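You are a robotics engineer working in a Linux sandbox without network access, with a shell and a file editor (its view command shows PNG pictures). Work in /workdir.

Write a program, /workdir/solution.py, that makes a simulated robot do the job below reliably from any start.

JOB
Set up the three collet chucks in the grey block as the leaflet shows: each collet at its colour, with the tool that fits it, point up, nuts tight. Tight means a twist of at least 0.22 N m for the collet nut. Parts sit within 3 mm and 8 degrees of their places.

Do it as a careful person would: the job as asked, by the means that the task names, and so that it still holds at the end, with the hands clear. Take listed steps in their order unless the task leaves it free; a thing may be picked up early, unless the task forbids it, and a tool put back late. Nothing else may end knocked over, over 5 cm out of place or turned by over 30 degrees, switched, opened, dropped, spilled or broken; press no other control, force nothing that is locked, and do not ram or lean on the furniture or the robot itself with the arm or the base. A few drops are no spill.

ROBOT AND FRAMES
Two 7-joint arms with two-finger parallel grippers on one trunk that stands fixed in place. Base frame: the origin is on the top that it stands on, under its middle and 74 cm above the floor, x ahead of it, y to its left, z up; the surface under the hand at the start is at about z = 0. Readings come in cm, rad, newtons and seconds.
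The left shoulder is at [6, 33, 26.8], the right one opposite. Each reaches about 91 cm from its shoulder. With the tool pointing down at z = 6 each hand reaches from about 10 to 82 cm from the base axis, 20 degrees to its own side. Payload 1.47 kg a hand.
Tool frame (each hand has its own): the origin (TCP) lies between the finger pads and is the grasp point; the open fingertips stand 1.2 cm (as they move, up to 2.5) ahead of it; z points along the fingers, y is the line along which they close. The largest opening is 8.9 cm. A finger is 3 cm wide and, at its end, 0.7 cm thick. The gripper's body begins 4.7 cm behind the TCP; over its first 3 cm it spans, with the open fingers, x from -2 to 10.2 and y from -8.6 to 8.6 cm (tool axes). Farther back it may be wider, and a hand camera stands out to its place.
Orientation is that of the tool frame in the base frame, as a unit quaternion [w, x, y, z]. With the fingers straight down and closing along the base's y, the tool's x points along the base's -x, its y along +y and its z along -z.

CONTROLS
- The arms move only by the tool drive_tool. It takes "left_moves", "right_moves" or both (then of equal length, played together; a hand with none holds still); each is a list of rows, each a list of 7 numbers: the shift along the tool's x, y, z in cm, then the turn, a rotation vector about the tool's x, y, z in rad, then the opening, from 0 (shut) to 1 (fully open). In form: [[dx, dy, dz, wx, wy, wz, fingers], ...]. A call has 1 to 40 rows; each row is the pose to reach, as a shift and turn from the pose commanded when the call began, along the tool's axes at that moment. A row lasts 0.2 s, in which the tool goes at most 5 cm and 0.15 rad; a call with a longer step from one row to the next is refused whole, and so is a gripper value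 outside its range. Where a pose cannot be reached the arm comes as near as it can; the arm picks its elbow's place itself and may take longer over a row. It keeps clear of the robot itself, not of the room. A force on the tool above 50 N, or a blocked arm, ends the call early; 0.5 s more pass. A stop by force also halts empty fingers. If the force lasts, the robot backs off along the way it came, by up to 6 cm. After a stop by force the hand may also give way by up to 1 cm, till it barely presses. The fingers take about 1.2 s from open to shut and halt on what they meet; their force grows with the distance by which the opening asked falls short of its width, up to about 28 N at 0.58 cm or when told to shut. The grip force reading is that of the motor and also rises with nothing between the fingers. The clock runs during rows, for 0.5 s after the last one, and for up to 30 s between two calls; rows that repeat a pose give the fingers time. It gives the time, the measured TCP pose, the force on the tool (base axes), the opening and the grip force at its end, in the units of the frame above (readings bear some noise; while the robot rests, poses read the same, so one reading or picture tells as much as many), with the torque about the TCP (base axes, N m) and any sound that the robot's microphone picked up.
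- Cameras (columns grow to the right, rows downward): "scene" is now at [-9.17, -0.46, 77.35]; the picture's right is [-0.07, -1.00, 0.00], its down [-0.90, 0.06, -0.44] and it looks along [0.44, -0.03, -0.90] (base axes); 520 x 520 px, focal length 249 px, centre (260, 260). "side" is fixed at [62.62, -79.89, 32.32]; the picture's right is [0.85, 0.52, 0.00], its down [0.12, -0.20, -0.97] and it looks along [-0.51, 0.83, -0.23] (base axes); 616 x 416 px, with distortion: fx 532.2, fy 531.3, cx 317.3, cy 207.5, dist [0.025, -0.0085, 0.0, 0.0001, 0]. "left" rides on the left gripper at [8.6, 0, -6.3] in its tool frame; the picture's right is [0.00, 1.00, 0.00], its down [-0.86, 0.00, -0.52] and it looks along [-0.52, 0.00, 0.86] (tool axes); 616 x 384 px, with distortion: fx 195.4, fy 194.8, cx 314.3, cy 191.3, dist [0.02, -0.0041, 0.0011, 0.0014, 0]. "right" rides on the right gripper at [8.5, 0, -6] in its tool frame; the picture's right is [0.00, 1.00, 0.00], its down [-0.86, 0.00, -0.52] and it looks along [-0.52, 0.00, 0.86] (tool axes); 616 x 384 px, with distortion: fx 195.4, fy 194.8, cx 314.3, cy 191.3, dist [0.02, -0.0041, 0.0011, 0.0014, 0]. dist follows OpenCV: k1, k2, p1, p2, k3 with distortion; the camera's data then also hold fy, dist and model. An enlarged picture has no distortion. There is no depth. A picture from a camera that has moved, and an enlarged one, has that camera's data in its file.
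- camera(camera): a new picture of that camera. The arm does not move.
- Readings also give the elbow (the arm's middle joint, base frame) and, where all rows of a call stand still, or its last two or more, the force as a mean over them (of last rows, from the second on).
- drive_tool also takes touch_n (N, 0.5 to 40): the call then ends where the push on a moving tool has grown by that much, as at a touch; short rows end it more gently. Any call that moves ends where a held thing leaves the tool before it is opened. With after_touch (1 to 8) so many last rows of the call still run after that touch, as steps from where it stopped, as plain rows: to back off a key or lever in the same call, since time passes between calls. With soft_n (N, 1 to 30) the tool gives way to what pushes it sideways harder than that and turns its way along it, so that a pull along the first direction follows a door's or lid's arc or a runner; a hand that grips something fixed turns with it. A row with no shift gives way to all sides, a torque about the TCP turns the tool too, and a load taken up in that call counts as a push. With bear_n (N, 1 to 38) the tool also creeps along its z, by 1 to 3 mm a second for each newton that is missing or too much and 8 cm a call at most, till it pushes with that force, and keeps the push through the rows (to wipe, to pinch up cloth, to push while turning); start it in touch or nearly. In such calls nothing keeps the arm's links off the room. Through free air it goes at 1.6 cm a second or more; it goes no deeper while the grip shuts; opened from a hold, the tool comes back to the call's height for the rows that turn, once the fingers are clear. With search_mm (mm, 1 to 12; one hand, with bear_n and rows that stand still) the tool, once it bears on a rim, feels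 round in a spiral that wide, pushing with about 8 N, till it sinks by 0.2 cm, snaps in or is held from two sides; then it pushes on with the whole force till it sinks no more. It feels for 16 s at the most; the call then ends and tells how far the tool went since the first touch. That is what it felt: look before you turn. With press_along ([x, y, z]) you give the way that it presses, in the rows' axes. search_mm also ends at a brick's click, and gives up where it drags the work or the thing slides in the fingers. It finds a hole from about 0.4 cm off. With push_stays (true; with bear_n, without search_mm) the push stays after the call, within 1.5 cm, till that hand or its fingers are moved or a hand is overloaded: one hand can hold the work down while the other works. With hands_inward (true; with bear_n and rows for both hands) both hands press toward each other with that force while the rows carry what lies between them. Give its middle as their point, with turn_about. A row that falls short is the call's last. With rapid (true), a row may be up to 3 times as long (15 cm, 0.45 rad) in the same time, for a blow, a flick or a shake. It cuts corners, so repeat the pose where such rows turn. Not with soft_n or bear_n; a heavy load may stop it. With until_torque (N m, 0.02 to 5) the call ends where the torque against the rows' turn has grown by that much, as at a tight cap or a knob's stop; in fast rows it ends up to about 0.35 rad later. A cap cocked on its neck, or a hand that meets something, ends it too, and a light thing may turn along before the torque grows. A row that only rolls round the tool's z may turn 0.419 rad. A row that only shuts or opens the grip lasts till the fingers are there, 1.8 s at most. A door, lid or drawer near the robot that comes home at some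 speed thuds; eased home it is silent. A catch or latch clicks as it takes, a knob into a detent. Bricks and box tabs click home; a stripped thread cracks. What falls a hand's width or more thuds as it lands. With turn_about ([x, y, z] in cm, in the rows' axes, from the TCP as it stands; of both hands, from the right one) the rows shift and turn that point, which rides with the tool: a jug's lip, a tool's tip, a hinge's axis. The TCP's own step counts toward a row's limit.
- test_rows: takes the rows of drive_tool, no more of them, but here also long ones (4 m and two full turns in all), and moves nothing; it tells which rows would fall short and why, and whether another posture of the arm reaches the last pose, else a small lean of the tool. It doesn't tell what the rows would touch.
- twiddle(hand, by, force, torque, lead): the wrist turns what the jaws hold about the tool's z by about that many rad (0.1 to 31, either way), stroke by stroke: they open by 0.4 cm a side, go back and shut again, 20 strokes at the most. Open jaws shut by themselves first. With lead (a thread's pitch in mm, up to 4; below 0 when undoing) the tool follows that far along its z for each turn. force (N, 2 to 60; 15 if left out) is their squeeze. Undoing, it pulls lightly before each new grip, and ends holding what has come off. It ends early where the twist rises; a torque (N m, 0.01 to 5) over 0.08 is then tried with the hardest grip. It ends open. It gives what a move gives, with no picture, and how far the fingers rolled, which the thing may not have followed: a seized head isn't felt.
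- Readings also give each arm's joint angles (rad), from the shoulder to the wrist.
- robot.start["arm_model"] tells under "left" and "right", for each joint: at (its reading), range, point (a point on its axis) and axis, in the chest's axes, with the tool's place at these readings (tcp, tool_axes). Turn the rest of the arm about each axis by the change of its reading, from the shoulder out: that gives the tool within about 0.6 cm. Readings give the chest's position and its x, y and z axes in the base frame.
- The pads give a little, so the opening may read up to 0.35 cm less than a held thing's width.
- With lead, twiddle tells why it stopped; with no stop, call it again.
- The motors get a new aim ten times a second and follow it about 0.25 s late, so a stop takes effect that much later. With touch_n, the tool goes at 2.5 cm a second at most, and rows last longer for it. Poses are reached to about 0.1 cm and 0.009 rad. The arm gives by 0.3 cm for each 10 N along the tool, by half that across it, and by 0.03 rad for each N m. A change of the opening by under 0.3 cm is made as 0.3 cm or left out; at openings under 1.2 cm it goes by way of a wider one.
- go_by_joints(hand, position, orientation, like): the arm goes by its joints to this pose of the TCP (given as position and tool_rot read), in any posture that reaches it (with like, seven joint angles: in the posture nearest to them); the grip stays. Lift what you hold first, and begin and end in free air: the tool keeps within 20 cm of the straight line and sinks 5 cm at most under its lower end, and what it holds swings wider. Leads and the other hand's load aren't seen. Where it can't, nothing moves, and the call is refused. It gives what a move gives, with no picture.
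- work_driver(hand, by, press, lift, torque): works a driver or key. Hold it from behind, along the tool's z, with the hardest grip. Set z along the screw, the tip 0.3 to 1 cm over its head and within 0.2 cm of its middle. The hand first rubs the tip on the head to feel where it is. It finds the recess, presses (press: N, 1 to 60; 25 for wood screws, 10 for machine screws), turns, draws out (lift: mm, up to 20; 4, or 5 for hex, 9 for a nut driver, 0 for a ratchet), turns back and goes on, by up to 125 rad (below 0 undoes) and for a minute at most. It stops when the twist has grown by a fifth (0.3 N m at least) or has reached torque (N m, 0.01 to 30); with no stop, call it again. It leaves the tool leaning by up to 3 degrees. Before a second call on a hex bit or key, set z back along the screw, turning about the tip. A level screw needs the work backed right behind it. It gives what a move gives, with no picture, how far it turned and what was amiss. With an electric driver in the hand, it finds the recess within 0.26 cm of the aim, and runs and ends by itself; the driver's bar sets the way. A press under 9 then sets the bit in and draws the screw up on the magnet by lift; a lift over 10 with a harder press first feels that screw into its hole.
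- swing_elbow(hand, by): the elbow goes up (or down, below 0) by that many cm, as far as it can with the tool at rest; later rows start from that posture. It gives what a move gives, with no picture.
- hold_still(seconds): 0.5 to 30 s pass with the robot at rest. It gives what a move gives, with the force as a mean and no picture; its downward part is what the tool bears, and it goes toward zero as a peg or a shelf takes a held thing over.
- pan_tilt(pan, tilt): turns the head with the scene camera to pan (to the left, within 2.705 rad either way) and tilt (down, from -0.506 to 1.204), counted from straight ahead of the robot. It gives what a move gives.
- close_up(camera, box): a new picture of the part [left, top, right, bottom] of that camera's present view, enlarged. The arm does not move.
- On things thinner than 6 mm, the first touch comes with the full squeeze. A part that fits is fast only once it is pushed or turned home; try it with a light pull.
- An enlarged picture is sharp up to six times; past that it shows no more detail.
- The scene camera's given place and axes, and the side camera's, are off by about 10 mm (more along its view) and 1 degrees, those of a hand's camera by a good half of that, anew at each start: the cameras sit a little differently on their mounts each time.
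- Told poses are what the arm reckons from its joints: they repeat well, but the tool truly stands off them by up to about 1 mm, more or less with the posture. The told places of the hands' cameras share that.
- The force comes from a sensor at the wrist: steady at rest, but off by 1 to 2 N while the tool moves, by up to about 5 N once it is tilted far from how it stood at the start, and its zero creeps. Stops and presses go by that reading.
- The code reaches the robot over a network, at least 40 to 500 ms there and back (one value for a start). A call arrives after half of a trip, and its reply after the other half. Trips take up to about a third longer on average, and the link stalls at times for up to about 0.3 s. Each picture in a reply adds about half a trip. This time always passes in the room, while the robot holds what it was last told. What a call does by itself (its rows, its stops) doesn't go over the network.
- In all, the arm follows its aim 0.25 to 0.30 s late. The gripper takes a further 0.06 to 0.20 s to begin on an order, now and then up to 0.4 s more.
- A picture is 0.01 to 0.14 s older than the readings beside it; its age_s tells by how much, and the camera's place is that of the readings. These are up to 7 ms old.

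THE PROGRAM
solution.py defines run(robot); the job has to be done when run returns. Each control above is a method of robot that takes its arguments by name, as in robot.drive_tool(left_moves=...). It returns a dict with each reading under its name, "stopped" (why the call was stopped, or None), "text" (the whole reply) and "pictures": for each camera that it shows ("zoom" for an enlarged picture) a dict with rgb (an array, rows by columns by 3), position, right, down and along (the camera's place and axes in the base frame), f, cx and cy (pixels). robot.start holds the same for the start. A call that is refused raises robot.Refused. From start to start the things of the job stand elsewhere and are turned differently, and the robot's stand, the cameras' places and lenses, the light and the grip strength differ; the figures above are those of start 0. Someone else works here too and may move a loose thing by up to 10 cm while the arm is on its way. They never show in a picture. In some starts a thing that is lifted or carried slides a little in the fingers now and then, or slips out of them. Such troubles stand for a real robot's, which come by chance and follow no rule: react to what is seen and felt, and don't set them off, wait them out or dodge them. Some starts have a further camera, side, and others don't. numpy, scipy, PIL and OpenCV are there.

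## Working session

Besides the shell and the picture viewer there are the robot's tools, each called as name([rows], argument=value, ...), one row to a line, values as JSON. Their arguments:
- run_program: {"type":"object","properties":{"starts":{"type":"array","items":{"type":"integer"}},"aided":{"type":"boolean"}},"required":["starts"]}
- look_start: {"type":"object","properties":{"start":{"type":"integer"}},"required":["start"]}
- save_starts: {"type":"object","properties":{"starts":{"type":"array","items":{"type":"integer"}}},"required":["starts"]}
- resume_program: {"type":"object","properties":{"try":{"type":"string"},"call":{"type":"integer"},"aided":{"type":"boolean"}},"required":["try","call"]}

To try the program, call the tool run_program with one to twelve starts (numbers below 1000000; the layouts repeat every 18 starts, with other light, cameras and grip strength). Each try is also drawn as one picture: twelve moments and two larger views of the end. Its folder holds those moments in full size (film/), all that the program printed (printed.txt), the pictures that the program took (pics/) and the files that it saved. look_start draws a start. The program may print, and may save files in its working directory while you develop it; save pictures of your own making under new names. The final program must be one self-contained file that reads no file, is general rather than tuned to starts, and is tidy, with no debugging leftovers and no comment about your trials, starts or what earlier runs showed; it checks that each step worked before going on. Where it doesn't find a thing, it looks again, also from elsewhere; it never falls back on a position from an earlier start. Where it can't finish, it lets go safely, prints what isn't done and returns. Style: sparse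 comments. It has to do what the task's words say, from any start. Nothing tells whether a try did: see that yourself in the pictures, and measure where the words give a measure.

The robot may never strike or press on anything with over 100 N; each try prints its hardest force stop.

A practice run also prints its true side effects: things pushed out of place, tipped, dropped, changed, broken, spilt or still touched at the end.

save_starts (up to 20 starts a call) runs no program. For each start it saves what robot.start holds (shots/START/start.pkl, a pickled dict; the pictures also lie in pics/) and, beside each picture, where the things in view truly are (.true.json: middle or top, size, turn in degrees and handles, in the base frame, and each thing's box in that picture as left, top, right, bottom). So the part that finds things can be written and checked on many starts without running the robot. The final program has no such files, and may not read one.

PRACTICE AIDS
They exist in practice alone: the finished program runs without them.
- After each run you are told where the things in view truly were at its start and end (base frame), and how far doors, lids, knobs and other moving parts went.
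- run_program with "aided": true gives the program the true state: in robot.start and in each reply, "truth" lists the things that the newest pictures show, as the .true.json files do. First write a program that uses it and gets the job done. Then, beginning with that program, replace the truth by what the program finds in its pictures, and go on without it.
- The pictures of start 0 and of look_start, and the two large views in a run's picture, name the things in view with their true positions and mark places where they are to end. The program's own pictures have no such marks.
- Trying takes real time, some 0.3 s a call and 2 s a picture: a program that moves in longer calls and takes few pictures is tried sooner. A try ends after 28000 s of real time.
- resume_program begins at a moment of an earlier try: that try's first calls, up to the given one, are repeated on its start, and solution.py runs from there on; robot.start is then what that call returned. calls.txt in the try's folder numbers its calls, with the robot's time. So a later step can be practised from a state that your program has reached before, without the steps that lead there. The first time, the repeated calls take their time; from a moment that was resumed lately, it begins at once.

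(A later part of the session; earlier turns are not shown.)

```bash
cd /workdir; cat > lst.py <<'E'
import json,glob,pickle,sys
for s in range(18):
    d=pickle.load(open(f'shots/{s}/start.pkl','rb'))
    print('== start',s,d['left_position'],d['right_position'],d['head pan, tilt'],d['chest position'],list(d['pictures']), d['arm_model']['left']['point'][0], d['arm_model']['right']['point'][0])
    seen={}
    for f in glob.glob(f'shots/{s}/pics/*.true.json'):
        for t in json.load(open(f))['things']:
            seen[(t['name'],tuple(t['centre']))]=t
    for k in sorted(seen):
        t=seen[k]; print('  ',t['name'],t['centre'],t['size'],t['yaw'],t['tilt'],t['foot_top_z'], {a:b for a,b in t.items() if a not in('name','centre','size','yaw','tilt','foot_top_z','box')} or '')
E
python3 lst.py
```

```text
== start 0 [35.87, 29.3, 33.03] [39.04, -3.3, 33.79] [-0.066, 1.117] [-0.02, -0.0, 26.8] ['scene', 'right', 'left', 'side'] [6.0, 33.0, 0.0] [6.0, -33.0, 0.0]
   black tap [46.2, -28.4, 4.9] [1.2, 1.2, 8.8] -95.0 0 [0.5, 9.3] 
   blue collet [19.3, -36.3, 1.7] [2.0, 2.0, 3.4] 56.0 0 [0.0, 3.4] 
   chuck carrier block [30.5, 24.0, 2.7] [20.0, 5.8, 5.4] -90.0 0 [0.0, 5.4] 
   collet chuck [14.3, 20.5, 4.8] [4.3, 4.6, 9.6] -136.0 0 [0.0, 9.6] 
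   collet chuck [20.7, 10.9, 2.2] [4.3, 4.6, 9.6] 33.0 79 [-1.7, 6.1] 
   collet chuck [22.0, 19.7, 4.8] [4.3, 4.6, 9.6] 158.0 0 [0.0, 9.6] 
   collet chuck leaflet [53.6, 1.2, 13.3] [42.0, 19.3, 26.5] -106.0 0 [0.0, 26.5] 
   collet nut [17.9, -19.4, 1.0] [3.8, 3.8, 2.0] 176.0 0 [0.0, 2.1] 
   collet nut [28.3, -34.3, 1.0] [3.8, 3.8, 2.0] -47.0 0 [0.0, 2.1] 
   collet nut [37.6, -26.4, 1.0] [3.8, 3.8, 2.0] 49.0 0 [0.0, 2.1] 
   drill block [45.8, -33.1, 1.5] [14.0, 4.0, 3.0] -95.0 0 [0.0, 3.0] 
   gold drill [45.8, -33.1, 4.9] [0.8, 0.8, 8.8] -95.0 0 [0.5, 9.3] 
   red collet [25.8, -27.0, 1.7] [2.0, 2.0, 3.4] 135.0 0 [0.0, 3.4] 
   silver reamer [45.4, -37.9, 4.9] [1.0, 1.0, 8.8] -95.0 0 [0.5, 9.3] 
   yellow collet [7.5, -14.3, 1.7] [2.0, 2.0, 3.4] 96.0 0 [0.0, 3.4] 
== start 1 [38.97, 41.45, 34.91] [46.19, 1.89, 35.14] [0.201, 1.141] [-0.0, -0.0, 26.81] ['scene', 'right', 'left', 'side'] [6.0, 33.0, 0.0] [6.0, -33.0, 0.0]
   black tap [49.1, -14.1, 4.9] [1.2, 1.2, 8.8] -107.0 0 [0.5, 9.3] 
   blue collet [6.9, -22.0, 1.7] [2.0, 2.0, 3.4] -61.0 0 [0.0, 3.4] 
   chuck carrier block [30.5, 34.0, 2.7] [20.0, 5.8, 5.4] -90.0 0 [0.0, 5.4] 
   collet chuck [19.3, 34.7, 4.8] [4.3, 4.6, 9.6] -175.0 0 [0.0, 9.6] 
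   collet chuck [36.9, 25.8, 4.8] [4.3, 4.6, 9.6] 82.0 0 [0.0, 9.6] 
   collet chuck [43.6, 24.6, 4.8] [4.3, 4.6, 9.6] 170.0 0 [0.0, 9.6] 
   collet chuck leaflet [61.0, 17.9, 13.3] [42.0, 19.3, 26.5] -96.0 0 [0.0, 26.5] 
   collet nut [26.7, -21.3, 1.0] [3.8, 3.8, 2.0] -102.0 0 [0.0, 2.1] 
   collet nut [38.9, -19.3, 1.0] [3.8, 3.8, 2.0] 171.0 0 [0.0, 2.1] 
   collet nut [40.9, -5.6, 1.0] [3.8, 3.8, 2.0] 135.0 0 [0.0, 2.1] 
   drill block [47.7, -18.7, 1.5] [14.0, 4.0, 3.0] -107.0 0 [0.0, 3.0] 
   gold drill [47.7, -18.7, 4.9] [0.8, 0.8, 8.8] -107.0 0 [0.5, 9.3] 
   red collet [6.0, -10.2, 1.7] [2.0, 2.0, 3.4] 57.0 0 [0.0, 3.4] 
   silver reamer [46.3, -23.3, 4.9] [1.0, 1.0, 8.8] -107.0 0 [0.5, 9.3] 
   yellow collet [14.8, -7.9, 1.7] [2.0, 2.0, 3.4] 5.0 0 [0.0, 3.4] 
== start 2 [37.5, 11.17, 34.27] [34.78, -18.02, 33.89] [-0.319, 1.051] [0.01, -0.01, 26.8] ['scene', 'right', 'left', 'side'] [6.0, 33.0, 0.0] [6.0, -33.0, 0.0]
   black tap [40.4, -33.1, 4.9] [1.2, 1.2, 8.8] -92.0 0 [0.5, 9.3] 
   blue collet [15.9, -46.7, 1.7] [2.0, 2.0, 3.4] 11.0 0 [0.0, 3.4] 
   chuck carrier block [18.9, 9.2, 2.7] [20.0, 5.8, 5.4] -72.0 0 [0.0, 5.4] 
   collet chuck [18.9, 9.2, 5.4] [4.3, 4.6, 9.6] -72.0 0 [0.6, 10.2] 
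   collet chuck [39.8, 11.4, 4.8] [4.3, 4.6, 9.6] 152.0 0 [0.0, 9.6] 
   collet chuck [40.4, 0.4, 4.8] [4.3, 4.6, 9.6] -152.0 0 [0.0, 9.6] 
   collet chuck leaflet [64.8, -21.8, 13.3] [42.0, 19.3, 26.5] -91.0 0 [0.0, 26.5] 
   collet nut [23.0, -40.0, 1.0] [3.8, 3.8, 2.0] -89.0 0 [0.0, 2.1] 
   collet nut [46.9, -32.0, 1.0] [3.8, 3.8, 2.0] 82.0 0 [0.0, 2.1] 
   collet nut [47.9, -58.5, 1.0] [3.8, 3.8, 2.0] 149.0 0 [0.0, 2.1] 
   drill block [40.3, -37.9, 1.5] [14.0, 4.0, 3.0] -92.0 0 [0.0, 3.0] 
   gold drill [40.3, -37.9, 4.9] [0.8, 0.8, 8.8] -92.0 0 [0.5, 9.3] 
   red collet [16.6, -33.8, 1.7] [2.0, 2.0, 3.4] -151.0 0 [0.0, 3.4] 
   silver reamer [40.1, -42.7, 4.9] [1.0, 1.0, 8.8] -92.0 0 [0.5, 9.3] 
   yellow collet [17.8, -25.7, 1.7] [2.0, 2.0, 3.4] -82.0 0 [0.0, 3.4] 
== start 3 [38.81, -5.54, 33.51] [6.86, -73.01, 27.98] [-0.646, 1.068] [-0.0, 0.0, 26.8] ['scene', 'right', 'left', 'side'] [6.0, 33.0, 0.0] [6.0, -33.0, 0.0]
   black tap [40.6, -48.7, 4.9] [1.2, 1.2, 8.8] -84.0 0 [0.5, 9.3] 
   blue collet [2.4, -60.3, 1.7] [2.0, 2.0, 3.4] 170.0 0 [0.0, 3.4] 
   chuck carrier block [25.5, -1.0, 2.7] [20.0, 5.8, 5.4] -90.0 0 [0.0, 5.4] 
   collet chuck [13.0, -1.0, 4.8] [4.3, 4.6, 9.6] -78.0 0 [0.0, 9.6] 
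   collet chuck [39.1, -22.6, 4.8] [4.3, 4.6, 9.6] 92.0 0 [0.0, 9.6] 
   collet chuck [43.3, -5.3, 4.8] [4.3, 4.6, 9.6] 174.0 0 [0.0, 9.6] 
   collet chuck leaflet [57.4, -37.8, 13.3] [42.0, 19.3, 26.5] -86.0 0 [0.0, 26.5] 
   collet nut [29.7, -37.3, 1.0] [3.8, 3.8, 2.0] -92.0 0 [0.0, 2.1] 
   collet nut [33.3, -57.9, 1.0] [3.8, 3.8, 2.0] 2.0 0 [0.0, 2.1] 
   collet nut [38.7, -66.2, 1.0] [3.8, 3.8, 2.0] -124.0 0 [0.0, 2.1] 
   gold drill [41.1, -53.5, 4.9] [0.8, 0.8, 8.8] -84.0 0 [0.5, 9.3] 
   red collet [10.4, -43.0, 1.7] [2.0, 2.0, 3.4] -157.0 0 [0.0, 3.4] 
   silver reamer [41.6, -58.3, 4.9] [1.0, 1.0, 8.8] -84.0 0 [0.5, 9.3] 
   yellow collet [17.1, -41.1, 1.7] [2.0, 2.0, 3.4] -111.0 0 [0.0, 3.4] 
== start 4 [39.08, 2.92, 33.13] [11.96, -72.56, 35.67] [-0.419, 1.007] [0.0, -0.01, 26.79] ['scene', 'right', 'left', 'side'] [6.0, 33.0, 0.0] [6.0, -33.0, 0.0]
   black tap [45.3, -49.5, 4.9] [1.2, 1.2, 8.8] -103.0 0 [0.5, 9.3] 
   blue collet [35.0, -56.5, 1.7] [2.0, 2.0, 3.4] 89.0 0 [0.0, 3.4] 
   chuck carrier block [17.9, 7.5, 2.7] [20.0, 5.8, 5.4] -68.0 0 [0.0, 5.4] 
   collet chuck [26.4, -4.9, 2.2] [4.3, 4.6, 9.6] 56.0 74 [-2.2, 6.5] 
   collet chuck [28.6, 5.1, 2.2] [4.3, 4.6, 9.6] -72.0 74 [-2.2, 6.5] 
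   collet chuck [47.1, 5.4, 4.8] [4.3, 4.6, 9.6] 158.0 0 [0.0, 9.6] 
   collet chuck leaflet [57.6, -23.9, 13.3] [42.0, 19.3, 26.5] -92.0 0 [0.0, 26.5] 
   collet nut [17.5, -39.9, 1.0] [3.8, 3.8, 2.0] -19.0 0 [0.0, 2.1] 
   collet nut [31.9, -50.6, 1.0] [3.8, 3.8, 2.0] -83.0 0 [0.0, 2.1] 
   collet nut [40.4, -66.3, 1.0] [3.8, 3.8, 2.0] -118.0 0 [0.0, 2.1] 
   gold drill [44.3, -54.2, 4.9] [0.8, 0.8, 8.8] -103.0 0 [0.5, 9.3] 
   red collet [13.0, -49.7, 1.7] [2.0, 2.0, 3.4] -122.0 0 [0.0, 3.4] 
   silver reamer [43.2, -58.9, 4.9] [1.0, 1.0, 8.8] -103.0 0 [0.5, 9.3] 
   yellow collet [34.8, -41.6, 1.7] [2.0, 2.0, 3.4] 64.0 0 [0.0, 3.4] 
== start 5 [39.52, 42.19, 35.76] [39.11, 2.53, 35.78] [-0.005, 1.129] [0.01, 0.0, 26.8] ['scene', 'right', 'left', 'side'] [6.0, 33.0, 0.0] [6.0, -33.0, 0.0]
   black tap [41.6, -3.8, 4.9] [1.2, 1.2, 8.8] -67.0 0 [0.5, 9.3] 
   blue collet [5.3, -15.5, 1.7] [2.0, 2.0, 3.4] -155.0 0 [0.0, 3.4] 
   chuck carrier block [22.5, 28.6, 2.7] [20.0, 5.8, 5.4] -119.0 0 [0.0, 5.4] 
   collet chuck [22.5, 28.6, 5.4] [4.3, 4.6, 9.6] -119.0 0 [0.6, 10.2] 
   collet chuck [45.6, 17.8, 4.8] [4.3, 4.6, 9.6] -77.0 0 [0.0, 9.6] 
   collet chuck [45.9, 39.1, 4.8] [4.3, 4.6, 9.6] 90.0 0 [0.0, 9.6] 
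   collet chuck leaflet [59.7, 9.9, 13.3] [42.0, 19.3, 26.5] -90.0 0 [0.0, 26.5] 
   collet nut [19.2, -30.1, 1.0] [3.8, 3.8, 2.0] -32.0 0 [0.0, 2.1] 
   collet nut [33.1, -11.7, 1.0] [3.8, 3.8, 2.0] -6.0 0 [0.0, 2.1] 
   collet nut [33.7, -23.4, 1.0] [3.8, 3.8, 2.0] -108.0 0 [0.0, 2.1] 
   drill block [43.5, -8.2, 1.5] [14.0, 4.0, 3.0] -67.0 0 [0.0, 3.0] 
   gold drill [43.5, -8.2, 4.9] [0.8, 0.8, 8.8] -67.0 0 [0.5, 9.3] 
   red collet [12.5, -11.8, 1.7] [2.0, 2.0, 3.4] 147.0 0 [0.0, 3.4] 
   silver reamer [45.4, -12.6, 4.9] [1.0, 1.0, 8.8] -67.0 0 [0.5, 9.3] 
   yellow collet [27.9, -18.2, 1.7] [2.0, 2.0, 3.4] 37.0 0 [0.0, 3.4] 
== start 6 [38.32, 8.03, 36.4] [36.59, -28.35, 30.74] [-0.204, 1.143] [0.01, 0.02, 26.79] ['scene', 'right', 'left', 'side'] [6.0, 33.0, 0.0] [6.0, -33.0, 0.0]
   black tap [35.2, -28.5, 4.9] [1.2, 1.2, 8.8] -72.0 0 [0.5, 9.3] 
   blue collet [17.5, -50.2, 1.7] [2.0, 2.0, 3.4] -7.0 0 [0.0, 3.4] 
   chuck carrier block [15.4, 7.4, 2.7] [20.0, 5.8, 5.4] -81.0 0 [0.0, 5.4] 
   collet chuck [14.9, 21.7, 2.1] [4.3, 4.6, 9.6] -119.0 75 [-1.2, 5.4] 
   collet chuck [28.4, 6.3, 4.8] [4.3, 4.6, 9.6] 23.0 0 [0.0, 9.6] 
   collet chuck [32.0, -7.5, 4.8] [4.3, 4.6, 9.6] -98.0 0 [0.0, 9.6] 
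   collet chuck leaflet [55.5, -12.3, 13.3] [42.0, 19.3, 26.5] -97.0 0 [0.0, 26.5] 
   collet nut [22.9, -40.7, 1.0] [3.8, 3.8, 2.0] -6.0 0 [0.0, 2.1] 
   collet nut [26.7, -52.7, 1.0] [3.8, 3.8, 2.0] 160.0 0 [0.0, 2.1] 
   collet nut [28.0, -32.7, 1.0] [3.8, 3.8, 2.0] 98.0 0 [0.0, 2.1] 
   drill block [36.7, -33.1, 1.5] [14.0, 4.0, 3.0] -72.0 0 [0.0, 3.0] 
   gold drill [36.7, -33.1, 4.9] [0.8, 0.8, 8.8] -72.0 0 [0.5, 9.3] 
   red collet [17.6, -40.6, 1.7] [2.0, 2.0, 3.4] 27.0 0 [0.0, 3.4] 
   silver reamer [38.2, -37.7, 4.9] [1.0, 1.0, 8.8] -72.0 0 [0.5, 9.3] 
   yellow collet [4.2, -19.7, 1.7] [2.0, 2.0, 3.4] 110.0 0 [0.0, 3.4] 
== start 7 [35.07, 17.41, 36.52] [44.47, -12.92, 27.83] [-0.182, 1.105] [0.0, -0.0, 26.79] ['scene', 'right', 'left', 'side'] [6.0, 33.0, 0.0] [6.0, -33.0, 0.0]
   black tap [40.4, -34.5, 4.9] [1.2, 1.2, 8.8] -101.0 0 [0.5, 9.3] 
   blue collet [18.5, -41.9, 1.7] [2.0, 2.0, 3.4] 134.0 0 [0.0, 3.4] 
   chuck carrier block [25.5, 19.0, 2.7] [20.0, 5.8, 5.4] -90.0 0 [0.0, 5.4] 
   collet chuck [18.7, 8.4, 2.2] [4.3, 4.6, 9.6] -98.0 74 [-2.0, 6.4] 
   collet chuck [32.1, 6.2, 4.8] [4.3, 4.6, 9.6] -87.0 0 [0.0, 9.6] 
   collet chuck [37.6, 27.7, 4.8] [4.3, 4.6, 9.6] 177.0 0 [0.0, 9.6] 
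   collet chuck leaflet [58.0, -7.7, 13.3] [42.0, 19.3, 26.5] -92.0 0 [0.0, 26.5] 
   collet nut [26.4, -31.7, 1.0] [3.8, 3.8, 2.0] 99.0 0 [0.0, 2.1] 
   collet nut [33.0, -54.7, 1.0] [3.8, 3.8, 2.0] 42.0 0 [0.0, 2.1] 
   collet nut [33.0, -24.3, 1.0] [3.8, 3.8, 2.0] 175.0 0 [0.0, 2.1] 
   drill block [39.4, -39.2, 1.5] [14.0, 4.0, 3.0] -101.0 0 [0.0, 3.0] 
   gold drill [39.4, -39.2, 4.9] [0.8, 0.8, 8.8] -101.0 0 [0.5, 9.3] 
   red collet [7.1, -24.9, 1.7] [2.0, 2.0, 3.4] -93.0 0 [0.0, 3.4] 
   silver reamer [38.5, -43.9, 4.9] [1.0, 1.0, 8.8] -101.0 0 [0.5, 9.3] 
   yellow collet [18.2, -33.4, 1.7] [2.0, 2.0, 3.4] -15.0 0 [0.0, 3.4] 
== start 8 [45.73, 20.47, 29.49] [42.94, -17.26, 27.67] [-0.223, 0.956] [-0.02, 0.01, 26.81] ['scene', 'right', 'left', 'side'] [6.0, 33.0, 0.0] [6.0, -33.0, 0.0]
   black tap [45.5, -23.4, 4.9] [1.2, 1.2, 8.8] -102.0 0 [0.5, 9.3] 
   blue collet [18.1, -45.6, 1.7] [2.0, 2.0, 3.4] -76.0 0 [0.0, 3.4] 
   chuck carrier block [25.5, 11.9, 2.7] [20.0, 5.8, 5.4] -95.0 0 [0.0, 5.4] 
   collet chuck [24.9, 5.1, 5.4] [4.3, 4.6, 9.6] -95.0 0 [0.6, 10.2] 
   collet chuck [35.4, 17.1, 4.8] [4.3, 4.6, 9.6] -130.0 0 [0.0, 9.6] 
   collet chuck [37.3, 25.8, 4.8] [4.3, 4.6, 9.6] 168.0 0 [0.0, 9.6] 
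   collet chuck leaflet [60.2, -19.0, 13.3] [42.0, 19.3, 26.5] -91.0 0 [0.0, 26.5] 
   collet nut [28.5, -39.0, 1.0] [3.8, 3.8, 2.0] 122.0 0 [0.0, 2.1] 
   collet nut [34.5, -21.3, 1.0] [3.8, 3.8, 2.0] 95.0 0 [0.0, 2.1] 
   collet nut [37.5, -53.5, 1.0] [3.8, 3.8, 2.0] -64.0 0 [0.0, 2.1] 
   drill block [44.5, -28.1, 1.5] [14.0, 4.0, 3.0] -102.0 0 [0.0, 3.0] 
   gold drill [44.5, -28.1, 4.9] [0.8, 0.8, 8.8] -102.0 0 [0.5, 9.3] 
   red collet [35.2, -32.2, 1.7] [2.0, 2.0, 3.4] -137.0 0 [0.0, 3.4] 
   silver reamer [43.5, -32.8, 4.9] [1.0, 1.0, 8.8] -102.0 0 [0.5, 9.3] 
   yellow collet [17.4, -28.6, 1.7] [2.0, 2.0, 3.4] 61.0 0 [0.0, 3.4] 
== start 9 [42.52, 18.2, 31.17] [39.91, -23.35, 33.14] [-0.281, 1.063] [0.0, -0.0, 26.79] ['scene', 'right', 'left', 'side'] [6.0, 33.0, 0.0] [6.0, -33.0, 0.0]
   black tap [48.9, -26.7, 4.9] [1.2, 1.2, 8.8] -95.0 0 [0.5, 9.3] 
   blue collet [27.7, -43.0, 1.7] [2.0, 2.0, 3.4] -162.0 0 [0.0, 3.4] 
   chuck carrier block [30.5, 14.0, 2.7] [20.0, 5.8, 5.4] -90.0 0 [0.0, 5.4] 
   collet chuck [13.2, 24.1, 4.8] [4.3, 4.6, 9.6] 143.0 0 [0.0, 9.6] 
   collet chuck [38.5, 2.5, 4.8] [4.3, 4.6, 9.6] 135.0 0 [0.0, 9.6] 
   collet chuck [47.1, 5.6, 4.8] [4.3, 4.6, 9.6] 12.0 0 [0.0, 9.6] 
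   collet chuck leaflet [64.6, -10.1, 13.3] [42.0, 19.3, 26.5] -91.0 0 [0.0, 26.5] 
   collet nut [23.0, -52.6, 1.0] [3.8, 3.8, 2.0] -126.0 0 [0.0, 2.1] 
   collet nut [36.4, -27.0, 1.0] [3.8, 3.8, 2.0] 30.0 0 [0.0, 2.1] 
   collet nut [41.6, -39.1, 1.0] [3.8, 3.8, 2.0] -99.0 0 [0.0, 2.1] 
   drill block [48.5, -31.4, 1.5] [14.0, 4.0, 3.0] -95.0 0 [0.0, 3.0] 
   gold drill [48.5, -31.4, 4.9] [0.8, 0.8, 8.8] -95.0 0 [0.5, 9.3] 
   red collet [16.9, -23.1, 1.7] [2.0, 2.0, 3.4] -3.0 0 [0.0, 3.4] 
   silver reamer [48.1, -36.2, 4.9] [1.0, 1.0, 8.8] -95.0 0 [0.5, 9.3] 
   yellow collet [19.8, -29.1, 1.7] [2.0, 2.0, 3.4] 45.0 0 [0.0, 3.4] 
== start 10 [37.42, 52.03, 30.83] [38.89, 4.93, 34.06] [0.049, 1.154] [-0.01, 0.0, 26.79] ['scene', 'right', 'left', 'side'] [6.0, 33.0, 0.0] [6.0, -33.0, 0.0]
   black tap [42.9, -16.7, 4.9] [1.2, 1.2, 8.8] -74.0 0 [0.5, 9.3] 
   blue collet [7.8, -20.1, 1.7] [2.0, 2.0, 3.4] -74.0 0 [0.0, 3.4] 
   chuck carrier block [24.4, 33.9, 2.7] [20.0, 5.8, 5.4] -82.0 0 [0.0, 5.4] 
   collet chuck [22.7, 18.6, 2.3] [4.3, 4.6, 9.6] 93.0 90 [-0.7, 5.3] 
   collet chuck [23.5, 40.6, 5.4] [4.3, 4.6, 9.6] -82.0 0 [0.6, 10.2] 
   collet chuck [39.7, 25.1, 4.8] [4.3, 4.6, 9.6] -105.0 0 [0.0, 9.6] 
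   collet chuck leaflet [55.7, 12.9, 13.3] [42.0, 19.3, 26.5] -93.0 0 [0.0, 26.5] 
   collet nut [27.9, -23.3, 1.0] [3.8, 3.8, 2.0] -139.0 0 [0.0, 2.1] 
   collet nut [35.6, -37.1, 1.0] [3.8, 3.8, 2.0] -161.0 0 [0.0, 2.1] 
   collet nut [40.3, -6.7, 1.0] [3.8, 3.8, 2.0] 97.0 0 [0.0, 2.1] 
   drill block [44.2, -21.3, 1.5] [14.0, 4.0, 3.0] -74.0 0 [0.0, 3.0] 
   gold drill [44.2, -21.3, 4.9] [0.8, 0.8, 8.8] -74.0 0 [0.5, 9.3] 
   red collet [4.9, -12.2, 1.7] [2.0, 2.0, 3.4] -134.0 0 [0.0, 3.4] 
   silver reamer [45.6, -25.9, 4.9] [1.0, 1.0, 8.8] -74.0 0 [0.5, 9.3] 
   yellow collet [14.3, -5.6, 1.7] [2.0, 2.0, 3.4] -118.0 0 [0.0, 3.4] 
== start 11 [43.88, 14.71, 29.66] [35.73, -16.08, 31.64] [-0.26, 1.087] [-0.01, -0.01, 26.81] ['scene', 'right', 'left', 'side'] [6.0, 33.0, 0.0] [6.0, -33.0, 0.0]
   black tap [38.9, -25.0, 4.9] [1.2, 1.2, 8.8] -97.0 0 [0.5, 9.3] 
   blue collet [26.7, -47.4, 1.7] [2.0, 2.0, 3.4] 83.0 0 [0.0, 3.4] 
   chuck carrier block [27.9, 15.4, 2.7] [20.0, 5.8, 5.4] -85.0 0 [0.0, 5.4] 
   collet chuck [18.0, 24.3, 2.2] [4.3, 4.6, 9.6] -102.0 74 [-2.2, 6.5] 
   collet chuck [36.0, 14.2, 4.8] [4.3, 4.6, 9.6] 6.0 0 [0.0, 9.6] 
   collet chuck [37.4, 0.7, 2.2] [4.3, 4.6, 9.6] -46.0 74 [-2.0, 6.4] 
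   collet chuck leaflet [56.0, -21.3, 13.3] [42.0, 19.3, 26.5] -83.0 0 [0.0, 26.5] 
   collet nut [19.4, -29.0, 1.0] [3.8, 3.8, 2.0] -63.0 0 [0.0, 2.1] 
   collet nut [31.4, -46.1, 1.0] [3.8, 3.8, 2.0] -177.0 0 [0.0, 2.1] 
   collet nut [32.6, -52.6, 1.0] [3.8, 3.8, 2.0] -142.0 0 [0.0, 2.1] 
   drill block [38.4, -29.8, 1.5] [14.0, 4.0, 3.0] -97.0 0 [0.0, 3.0] 
   gold drill [38.4, -29.8, 4.9] [0.8, 0.8, 8.8] -97.0 0 [0.5, 9.3] 
   red collet [21.4, -41.3, 1.7] [2.0, 2.0, 3.4] -81.0 0 [0.0, 3.4] 
   silver reamer [37.8, -34.5, 4.9] [1.0, 1.0, 8.8] -97.0 0 [0.5, 9.3] 
   yellow collet [15.3, -22.8, 1.7] [2.0, 2.0, 3.4] 50.0 0 [0.0, 3.4] 
== start 12 [36.33, 14.51, 36.39] [37.25, -12.03, 35.3] [-0.157, 1.044] [0.01, 0.01, 26.82] ['scene', 'right', 'left', 'side'] [6.0, 33.0, 0.0] [6.0, -33.0, 0.0]
   black tap [46.2, -25.8, 4.9] [1.2, 1.2, 8.8] -79.0 0 [0.5, 9.3] 
   blue collet [15.4, -40.7, 1.7] [2.0, 2.0, 3.4] 96.0 0 [0.0, 3.4] 
   chuck carrier block [22.9, 9.1, 2.7] [20.0, 5.8, 5.4] -113.0 0 [0.0, 5.4] 
   collet chuck [20.2, 2.9, 5.4] [4.3, 4.6, 9.6] -113.0 0 [0.6, 10.2] 
   collet chuck [39.6, 14.6, 4.8] [4.3, 4.6, 9.6] 26.0 0 [0.0, 9.6] 
   collet chuck [41.9, 26.2, 4.8] [4.3, 4.6, 9.6] 27.0 0 [0.0, 9.6] 
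   collet chuck leaflet [63.8, -17.8, 13.3] [42.0, 19.3, 26.5] -93.0 0 [0.0, 26.5] 
   collet nut [38.3, -33.8, 1.0] [3.8, 3.8, 2.0] -164.0 0 [0.0, 2.1] 
   collet nut [38.6, -18.1, 1.0] [3.8, 3.8, 2.0] 132.0 0 [0.0, 2.1] 
   collet nut [43.4, -48.5, 1.0] [3.8, 3.8, 2.0] -2.0 0 [0.0, 2.1] 
   drill block [47.1, -30.6, 1.5] [14.0, 4.0, 3.0] -79.0 0 [0.0, 3.0] 
   gold drill [47.1, -30.6, 4.9] [0.8, 0.8, 8.8] -79.0 0 [0.5, 9.3] 
   red collet [26.8, -34.5, 1.7] [2.0, 2.0, 3.4] -102.0 0 [0.0, 3.4] 
   silver reamer [48.0, -35.3, 4.9] [1.0, 1.0, 8.8] -79.0 0 [0.5, 9.3] 
   yellow collet [13.5, -24.5, 1.7] [2.0, 2.0, 3.4] -63.0 0 [0.0, 3.4] 
== start 13 [37.58, 26.92, 36.25] [48.19, -9.01, 28.23] [-0.192, 1.073] [0.01, 0.0, 26.8] ['scene', 'right', 'left', 'side'] [6.0, 33.0, 0.0] [6.0, -33.0, 0.0]
   black tap [42.9, -23.4, 4.9] [1.2, 1.2, 8.8] -100.0 0 [0.5, 9.3] 
   blue collet [31.9, -26.1, 1.7] [2.0, 2.0, 3.4] -31.0 0 [0.0, 3.4] 
   chuck carrier block [30.5, 24.0, 2.7] [20.0, 5.8, 5.4] -90.0 0 [0.0, 5.4] 
   collet chuck [35.8, 22.7, 4.8] [4.3, 4.6, 9.6] 84.0 0 [0.0, 9.6] 
   collet chuck [41.0, 4.5, 4.8] [4.3, 4.6, 9.6] -133.0 0 [0.0, 9.6] 
   collet chuck [43.1, 21.8, 4.8] [4.3, 4.6, 9.6] -163.0 0 [0.0, 9.6] 
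   collet chuck leaflet [62.9, -15.2, 13.3] [42.0, 19.3, 26.5] -93.0 0 [0.0, 26.5] 
   collet nut [19.5, -46.6, 1.0] [3.8, 3.8, 2.0] -19.0 0 [0.0, 2.1] 
   collet nut [26.2, -30.3, 1.0] [3.8, 3.8, 2.0] -60.0 0 [0.0, 2.1] 
   collet nut [37.3, -15.4, 1.0] [3.8, 3.8, 2.0] 122.0 0 [0.0, 2.1] 
   drill block [42.1, -28.1, 1.5] [14.0, 4.0, 3.0] -100.0 0 [0.0, 3.0] 
   gold drill [42.1, -28.1, 4.9] [0.8, 0.8, 8.8] -100.0 0 [0.5, 9.3] 
   red collet [16.6, -25.7, 1.7] [2.0, 2.0, 3.4] -105.0 0 [0.0, 3.4] 
   silver reamer [41.3, -32.8, 4.9] [1.0, 1.0, 8.8] -100.0 0 [0.5, 9.3] 
   yellow collet [16.8, -12.7, 1.7] [2.0, 2.0, 3.4] 119.0 0 [0.0, 3.4] 
== start 14 [43.09, 24.46, 30.44] [37.11, -12.52, 35.91] [-0.154, 1.019] [0.02, 0.0, 26.8] ['scene', 'right', 'left', 'side'] [6.0, 33.0, 0.0] [6.0, -33.0, 0.0]
   black tap [37.7, -25.1, 4.9] [1.2, 1.2, 8.8] -74.0 0 [0.5, 9.3] 
   blue collet [21.7, -36.0, 1.7] [2.0, 2.0, 3.4] 90.0 0 [0.0, 3.4] 
   chuck carrier block [42.0, 8.1, 2.7] [20.0, 5.8, 5.4] -88.0 0 [0.0, 5.4] 
   collet chuck [25.2, 23.4, 4.8] [4.3, 4.6, 9.6] 27.0 0 [0.0, 9.6] 
   collet chuck [29.6, 32.9, 4.8] [4.3, 4.6, 9.6] -85.0 0 [0.0, 9.6] 
   collet chuck [49.7, 5.5, 2.3] [4.3, 4.6, 9.6] -59.0 90 [-0.5, 5.1] 
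   collet chuck leaflet [65.6, -12.7, 13.3] [42.0, 19.3, 26.5] -90.0 0 [0.0, 26.5] 
   collet nut [19.9, -45.2, 1.0] [3.8, 3.8, 2.0] 112.0 0 [0.0, 2.1] 
   collet nut [28.5, -41.3, 1.0] [3.8, 3.8, 2.0] 25.0 0 [0.0, 2.1] 
   collet nut [29.0, -29.0, 1.0] [3.8, 3.8, 2.0] -134.0 0 [0.0, 2.1] 
   drill block [39.1, -29.7, 1.5] [14.0, 4.0, 3.0] -74.0 0 [0.0, 3.0] 
   gold drill [39.1, -29.7, 4.9] [0.8, 0.8, 8.8] -74.0 0 [0.5, 9.3] 
   red collet [8.2, -18.8, 1.7] [2.0, 2.0, 3.4] -177.0 0 [0.0, 3.4] 
   silver reamer [40.4, -34.4, 4.9] [1.0, 1.0, 8.8] -74.0 0 [0.5, 9.3] 
   yellow collet [18.9, -23.1, 1.7] [2.0, 2.0, 3.4] -117.0 0 [0.0, 3.4] 
== start 15 [35.8, 15.87, 32.12] [36.83, -13.3, 33.87] [-0.126, 1.045] [-0.01, 0.0, 26.8] ['scene', 'right', 'left', 'side'] [6.0, 33.0, 0.0] [6.0, -33.0, 0.0]
   black tap [44.2, -22.8, 4.9] [1.2, 1.2, 8.8] -76.0 0 [0.5, 9.3] 
   blue collet [32.6, -40.3, 1.7] [2.0, 2.0, 3.4] -168.0 0 [0.0, 3.4] 
   chuck carrier block [30.5, 24.0, 2.7] [20.0, 5.8, 5.4] -90.0 0 [0.0, 5.4] 
   collet chuck [33.2, 6.0, 4.8] [4.3, 4.6, 9.6] -135.0 0 [0.0, 9.6] 
   collet chuck [40.9, 8.0, 4.8] [4.3, 4.6, 9.6] -153.0 0 [0.0, 9.6] 
   collet chuck [51.3, 21.5, 4.8] [4.3, 4.6, 9.6] 57.0 0 [0.0, 9.6] 
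   collet chuck leaflet [62.6, -13.9, 13.3] [42.0, 19.3, 26.5] -85.0 0 [0.0, 26.5] 
   collet nut [18.0, -35.2, 1.0] [3.8, 3.8, 2.0] 30.0 0 [0.0, 2.1] 
   collet nut [34.3, -29.0, 1.0] [3.8, 3.8, 2.0] -70.0 0 [0.0, 2.1] 
   collet nut [39.1, -12.9, 1.0] [3.8, 3.8, 2.0] -103.0 0 [0.0, 2.1] 
   drill block [45.4, -27.4, 1.5] [14.0, 4.0, 3.0] -76.0 0 [0.0, 3.0] 
   gold drill [45.4, -27.4, 4.9] [0.8, 0.8, 8.8] -76.0 0 [0.5, 9.3] 
   red collet [17.3, -16.3, 1.7] [2.0, 2.0, 3.4] -145.0 0 [0.0, 3.4] 
   silver reamer [46.5, -32.1, 4.9] [1.0, 1.0, 8.8] -76.0 0 [0.5, 9.3] 
   yellow collet [16.1, -23.6, 1.7] [2.0, 2.0, 3.4] 78.0 0 [0.0, 3.4] 
== start 16 [40.22, 22.83, 31.51] [45.01, -10.7, 28.2] [-0.148, 1.037] [0.02, -0.01, 26.8] ['scene', 'right', 'left', 'side'] [6.0, 33.0, 0.0] [6.0, -33.0, 0.0]
   black tap [45.8, -23.6, 4.9] [1.2, 1.2, 8.8] -69.0 0 [0.5, 9.3] 
   blue collet [15.1, -39.0, 1.7] [2.0, 2.0, 3.4] 124.0 0 [0.0, 3.4] 
   chuck carrier block [30.5, 19.3, 2.7] [20.0, 5.8, 5.4] -90.0 0 [0.0, 5.4] 
   collet chuck [26.2, 6.9, 2.3] [4.3, 4.6, 9.6] -158.0 90 [0.0, 4.6] 
   collet chuck [43.6, 29.4, 4.8] [4.3, 4.6, 9.6] 59.0 0 [0.0, 9.6] 
   collet chuck [48.3, 10.3, 4.8] [4.3, 4.6, 9.6] -148.0 0 [0.0, 9.6] 
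   collet chuck leaflet [64.0, -13.5, 13.3] [42.0, 19.3, 26.5] -90.0 0 [0.0, 26.5] 
   collet nut [17.4, -17.5, 1.0] [3.8, 3.8, 2.0] -142.0 0 [0.0, 2.1] 
   collet nut [30.8, -28.2, 1.0] [3.8, 3.8, 2.0] -73.0 0 [0.0, 2.1] 
   collet nut [35.6, -47.3, 1.0] [3.8, 3.8, 2.0] -2.0 0 [0.0, 2.1] 
   drill block [47.5, -28.1, 1.5] [14.0, 4.0, 3.0] -69.0 0 [0.0, 3.0] 
   gold drill [47.5, -28.1, 4.9] [0.8, 0.8, 8.8] -69.0 0 [0.5, 9.3] 
   red collet [30.3, -33.5, 1.7] [2.0, 2.0, 3.4] 109.0 0 [0.0, 3.4] 
   silver reamer [49.2, -32.6, 4.9] [1.0, 1.0, 8.8] -69.0 0 [0.5, 9.3] 
   yellow collet [15.5, -25.9, 1.7] [2.0, 2.0, 3.4] 138.0 0 [0.0, 3.4] 
== start 17 [42.25, 18.86, 27.94] [36.06, -15.32, 33.25] [-0.257, 1.065] [0.0, 0.01, 26.82] ['scene', 'right', 'left', 'side'] [6.0, 33.0, 0.0] [6.0, -33.0, 0.0]
   black tap [44.4, -32.7, 4.9] [1.2, 1.2, 8.8] -94.0 0 [0.5, 9.3] 
   blue collet [26.7, -49.0, 1.7] [2.0, 2.0, 3.4] -92.0 0 [0.0, 3.4] 
   chuck carrier block [30.5, 14.0, 2.7] [20.0, 5.8, 5.4] -90.0 0 [0.0, 5.4] 
   collet chuck [22.4, 23.9, 4.8] [4.3, 4.6, 9.6] -51.0 0 [0.0, 9.6] 
   collet chuck [43.8, 20.3, 4.8] [4.3, 4.6, 9.6] 2.0 0 [0.0, 9.6] 
   collet chuck [45.0, 6.7, 4.8] [4.3, 4.6, 9.6] -51.0 0 [0.0, 9.6] 
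   collet chuck leaflet [64.6, -11.1, 13.3] [42.0, 19.3, 26.5] -88.0 0 [0.0, 26.5] 
   collet nut [24.5, -56.0, 1.0] [3.8, 3.8, 2.0] -79.0 0 [0.0, 2.1] 
   collet nut [35.8, -34.9, 1.0] [3.8, 3.8, 2.0] 30.0 0 [0.0, 2.1] 
   collet nut [38.7, -26.3, 1.0] [3.8, 3.8, 2.0] -12.0 0 [0.0, 2.1] 
   drill block [44.0, -37.5, 1.5] [14.0, 4.0, 3.0] -94.0 0 [0.0, 3.0] 
   gold drill [44.0, -37.5, 4.9] [0.8, 0.8, 8.8] -94.0 0 [0.5, 9.3] 
   red collet [29.6, -41.2, 1.7] [2.0, 2.0, 3.4] -3.0 0 [0.0, 3.4] 
   silver reamer [43.7, -42.3, 4.9] [1.0, 1.0, 8.8] -94.0 0 [0.5, 9.3] 
   yellow collet [34.6, -18.9, 1.7] [2.0, 2.0, 3.4] -37.0 0 [0.0, 3.4] 
```

```bash
cd /workdir; mkdir -p v; python3 -c "
from PIL import Image
for k in range(2):
    W=Image.new('RGB',(3*640,3*540))
    for i in range(9):
        im=Image.open(f'shots/{k*9+i}/pics/000_scene.png').crop((100,100,420,370)).resize((640,540),Image.LANCZOS)
        W.paste(im,((i%3)*640,(i//3)*540))
    W.save(f'v/scenes{k}.png')
"
```

```text
(no output)
```

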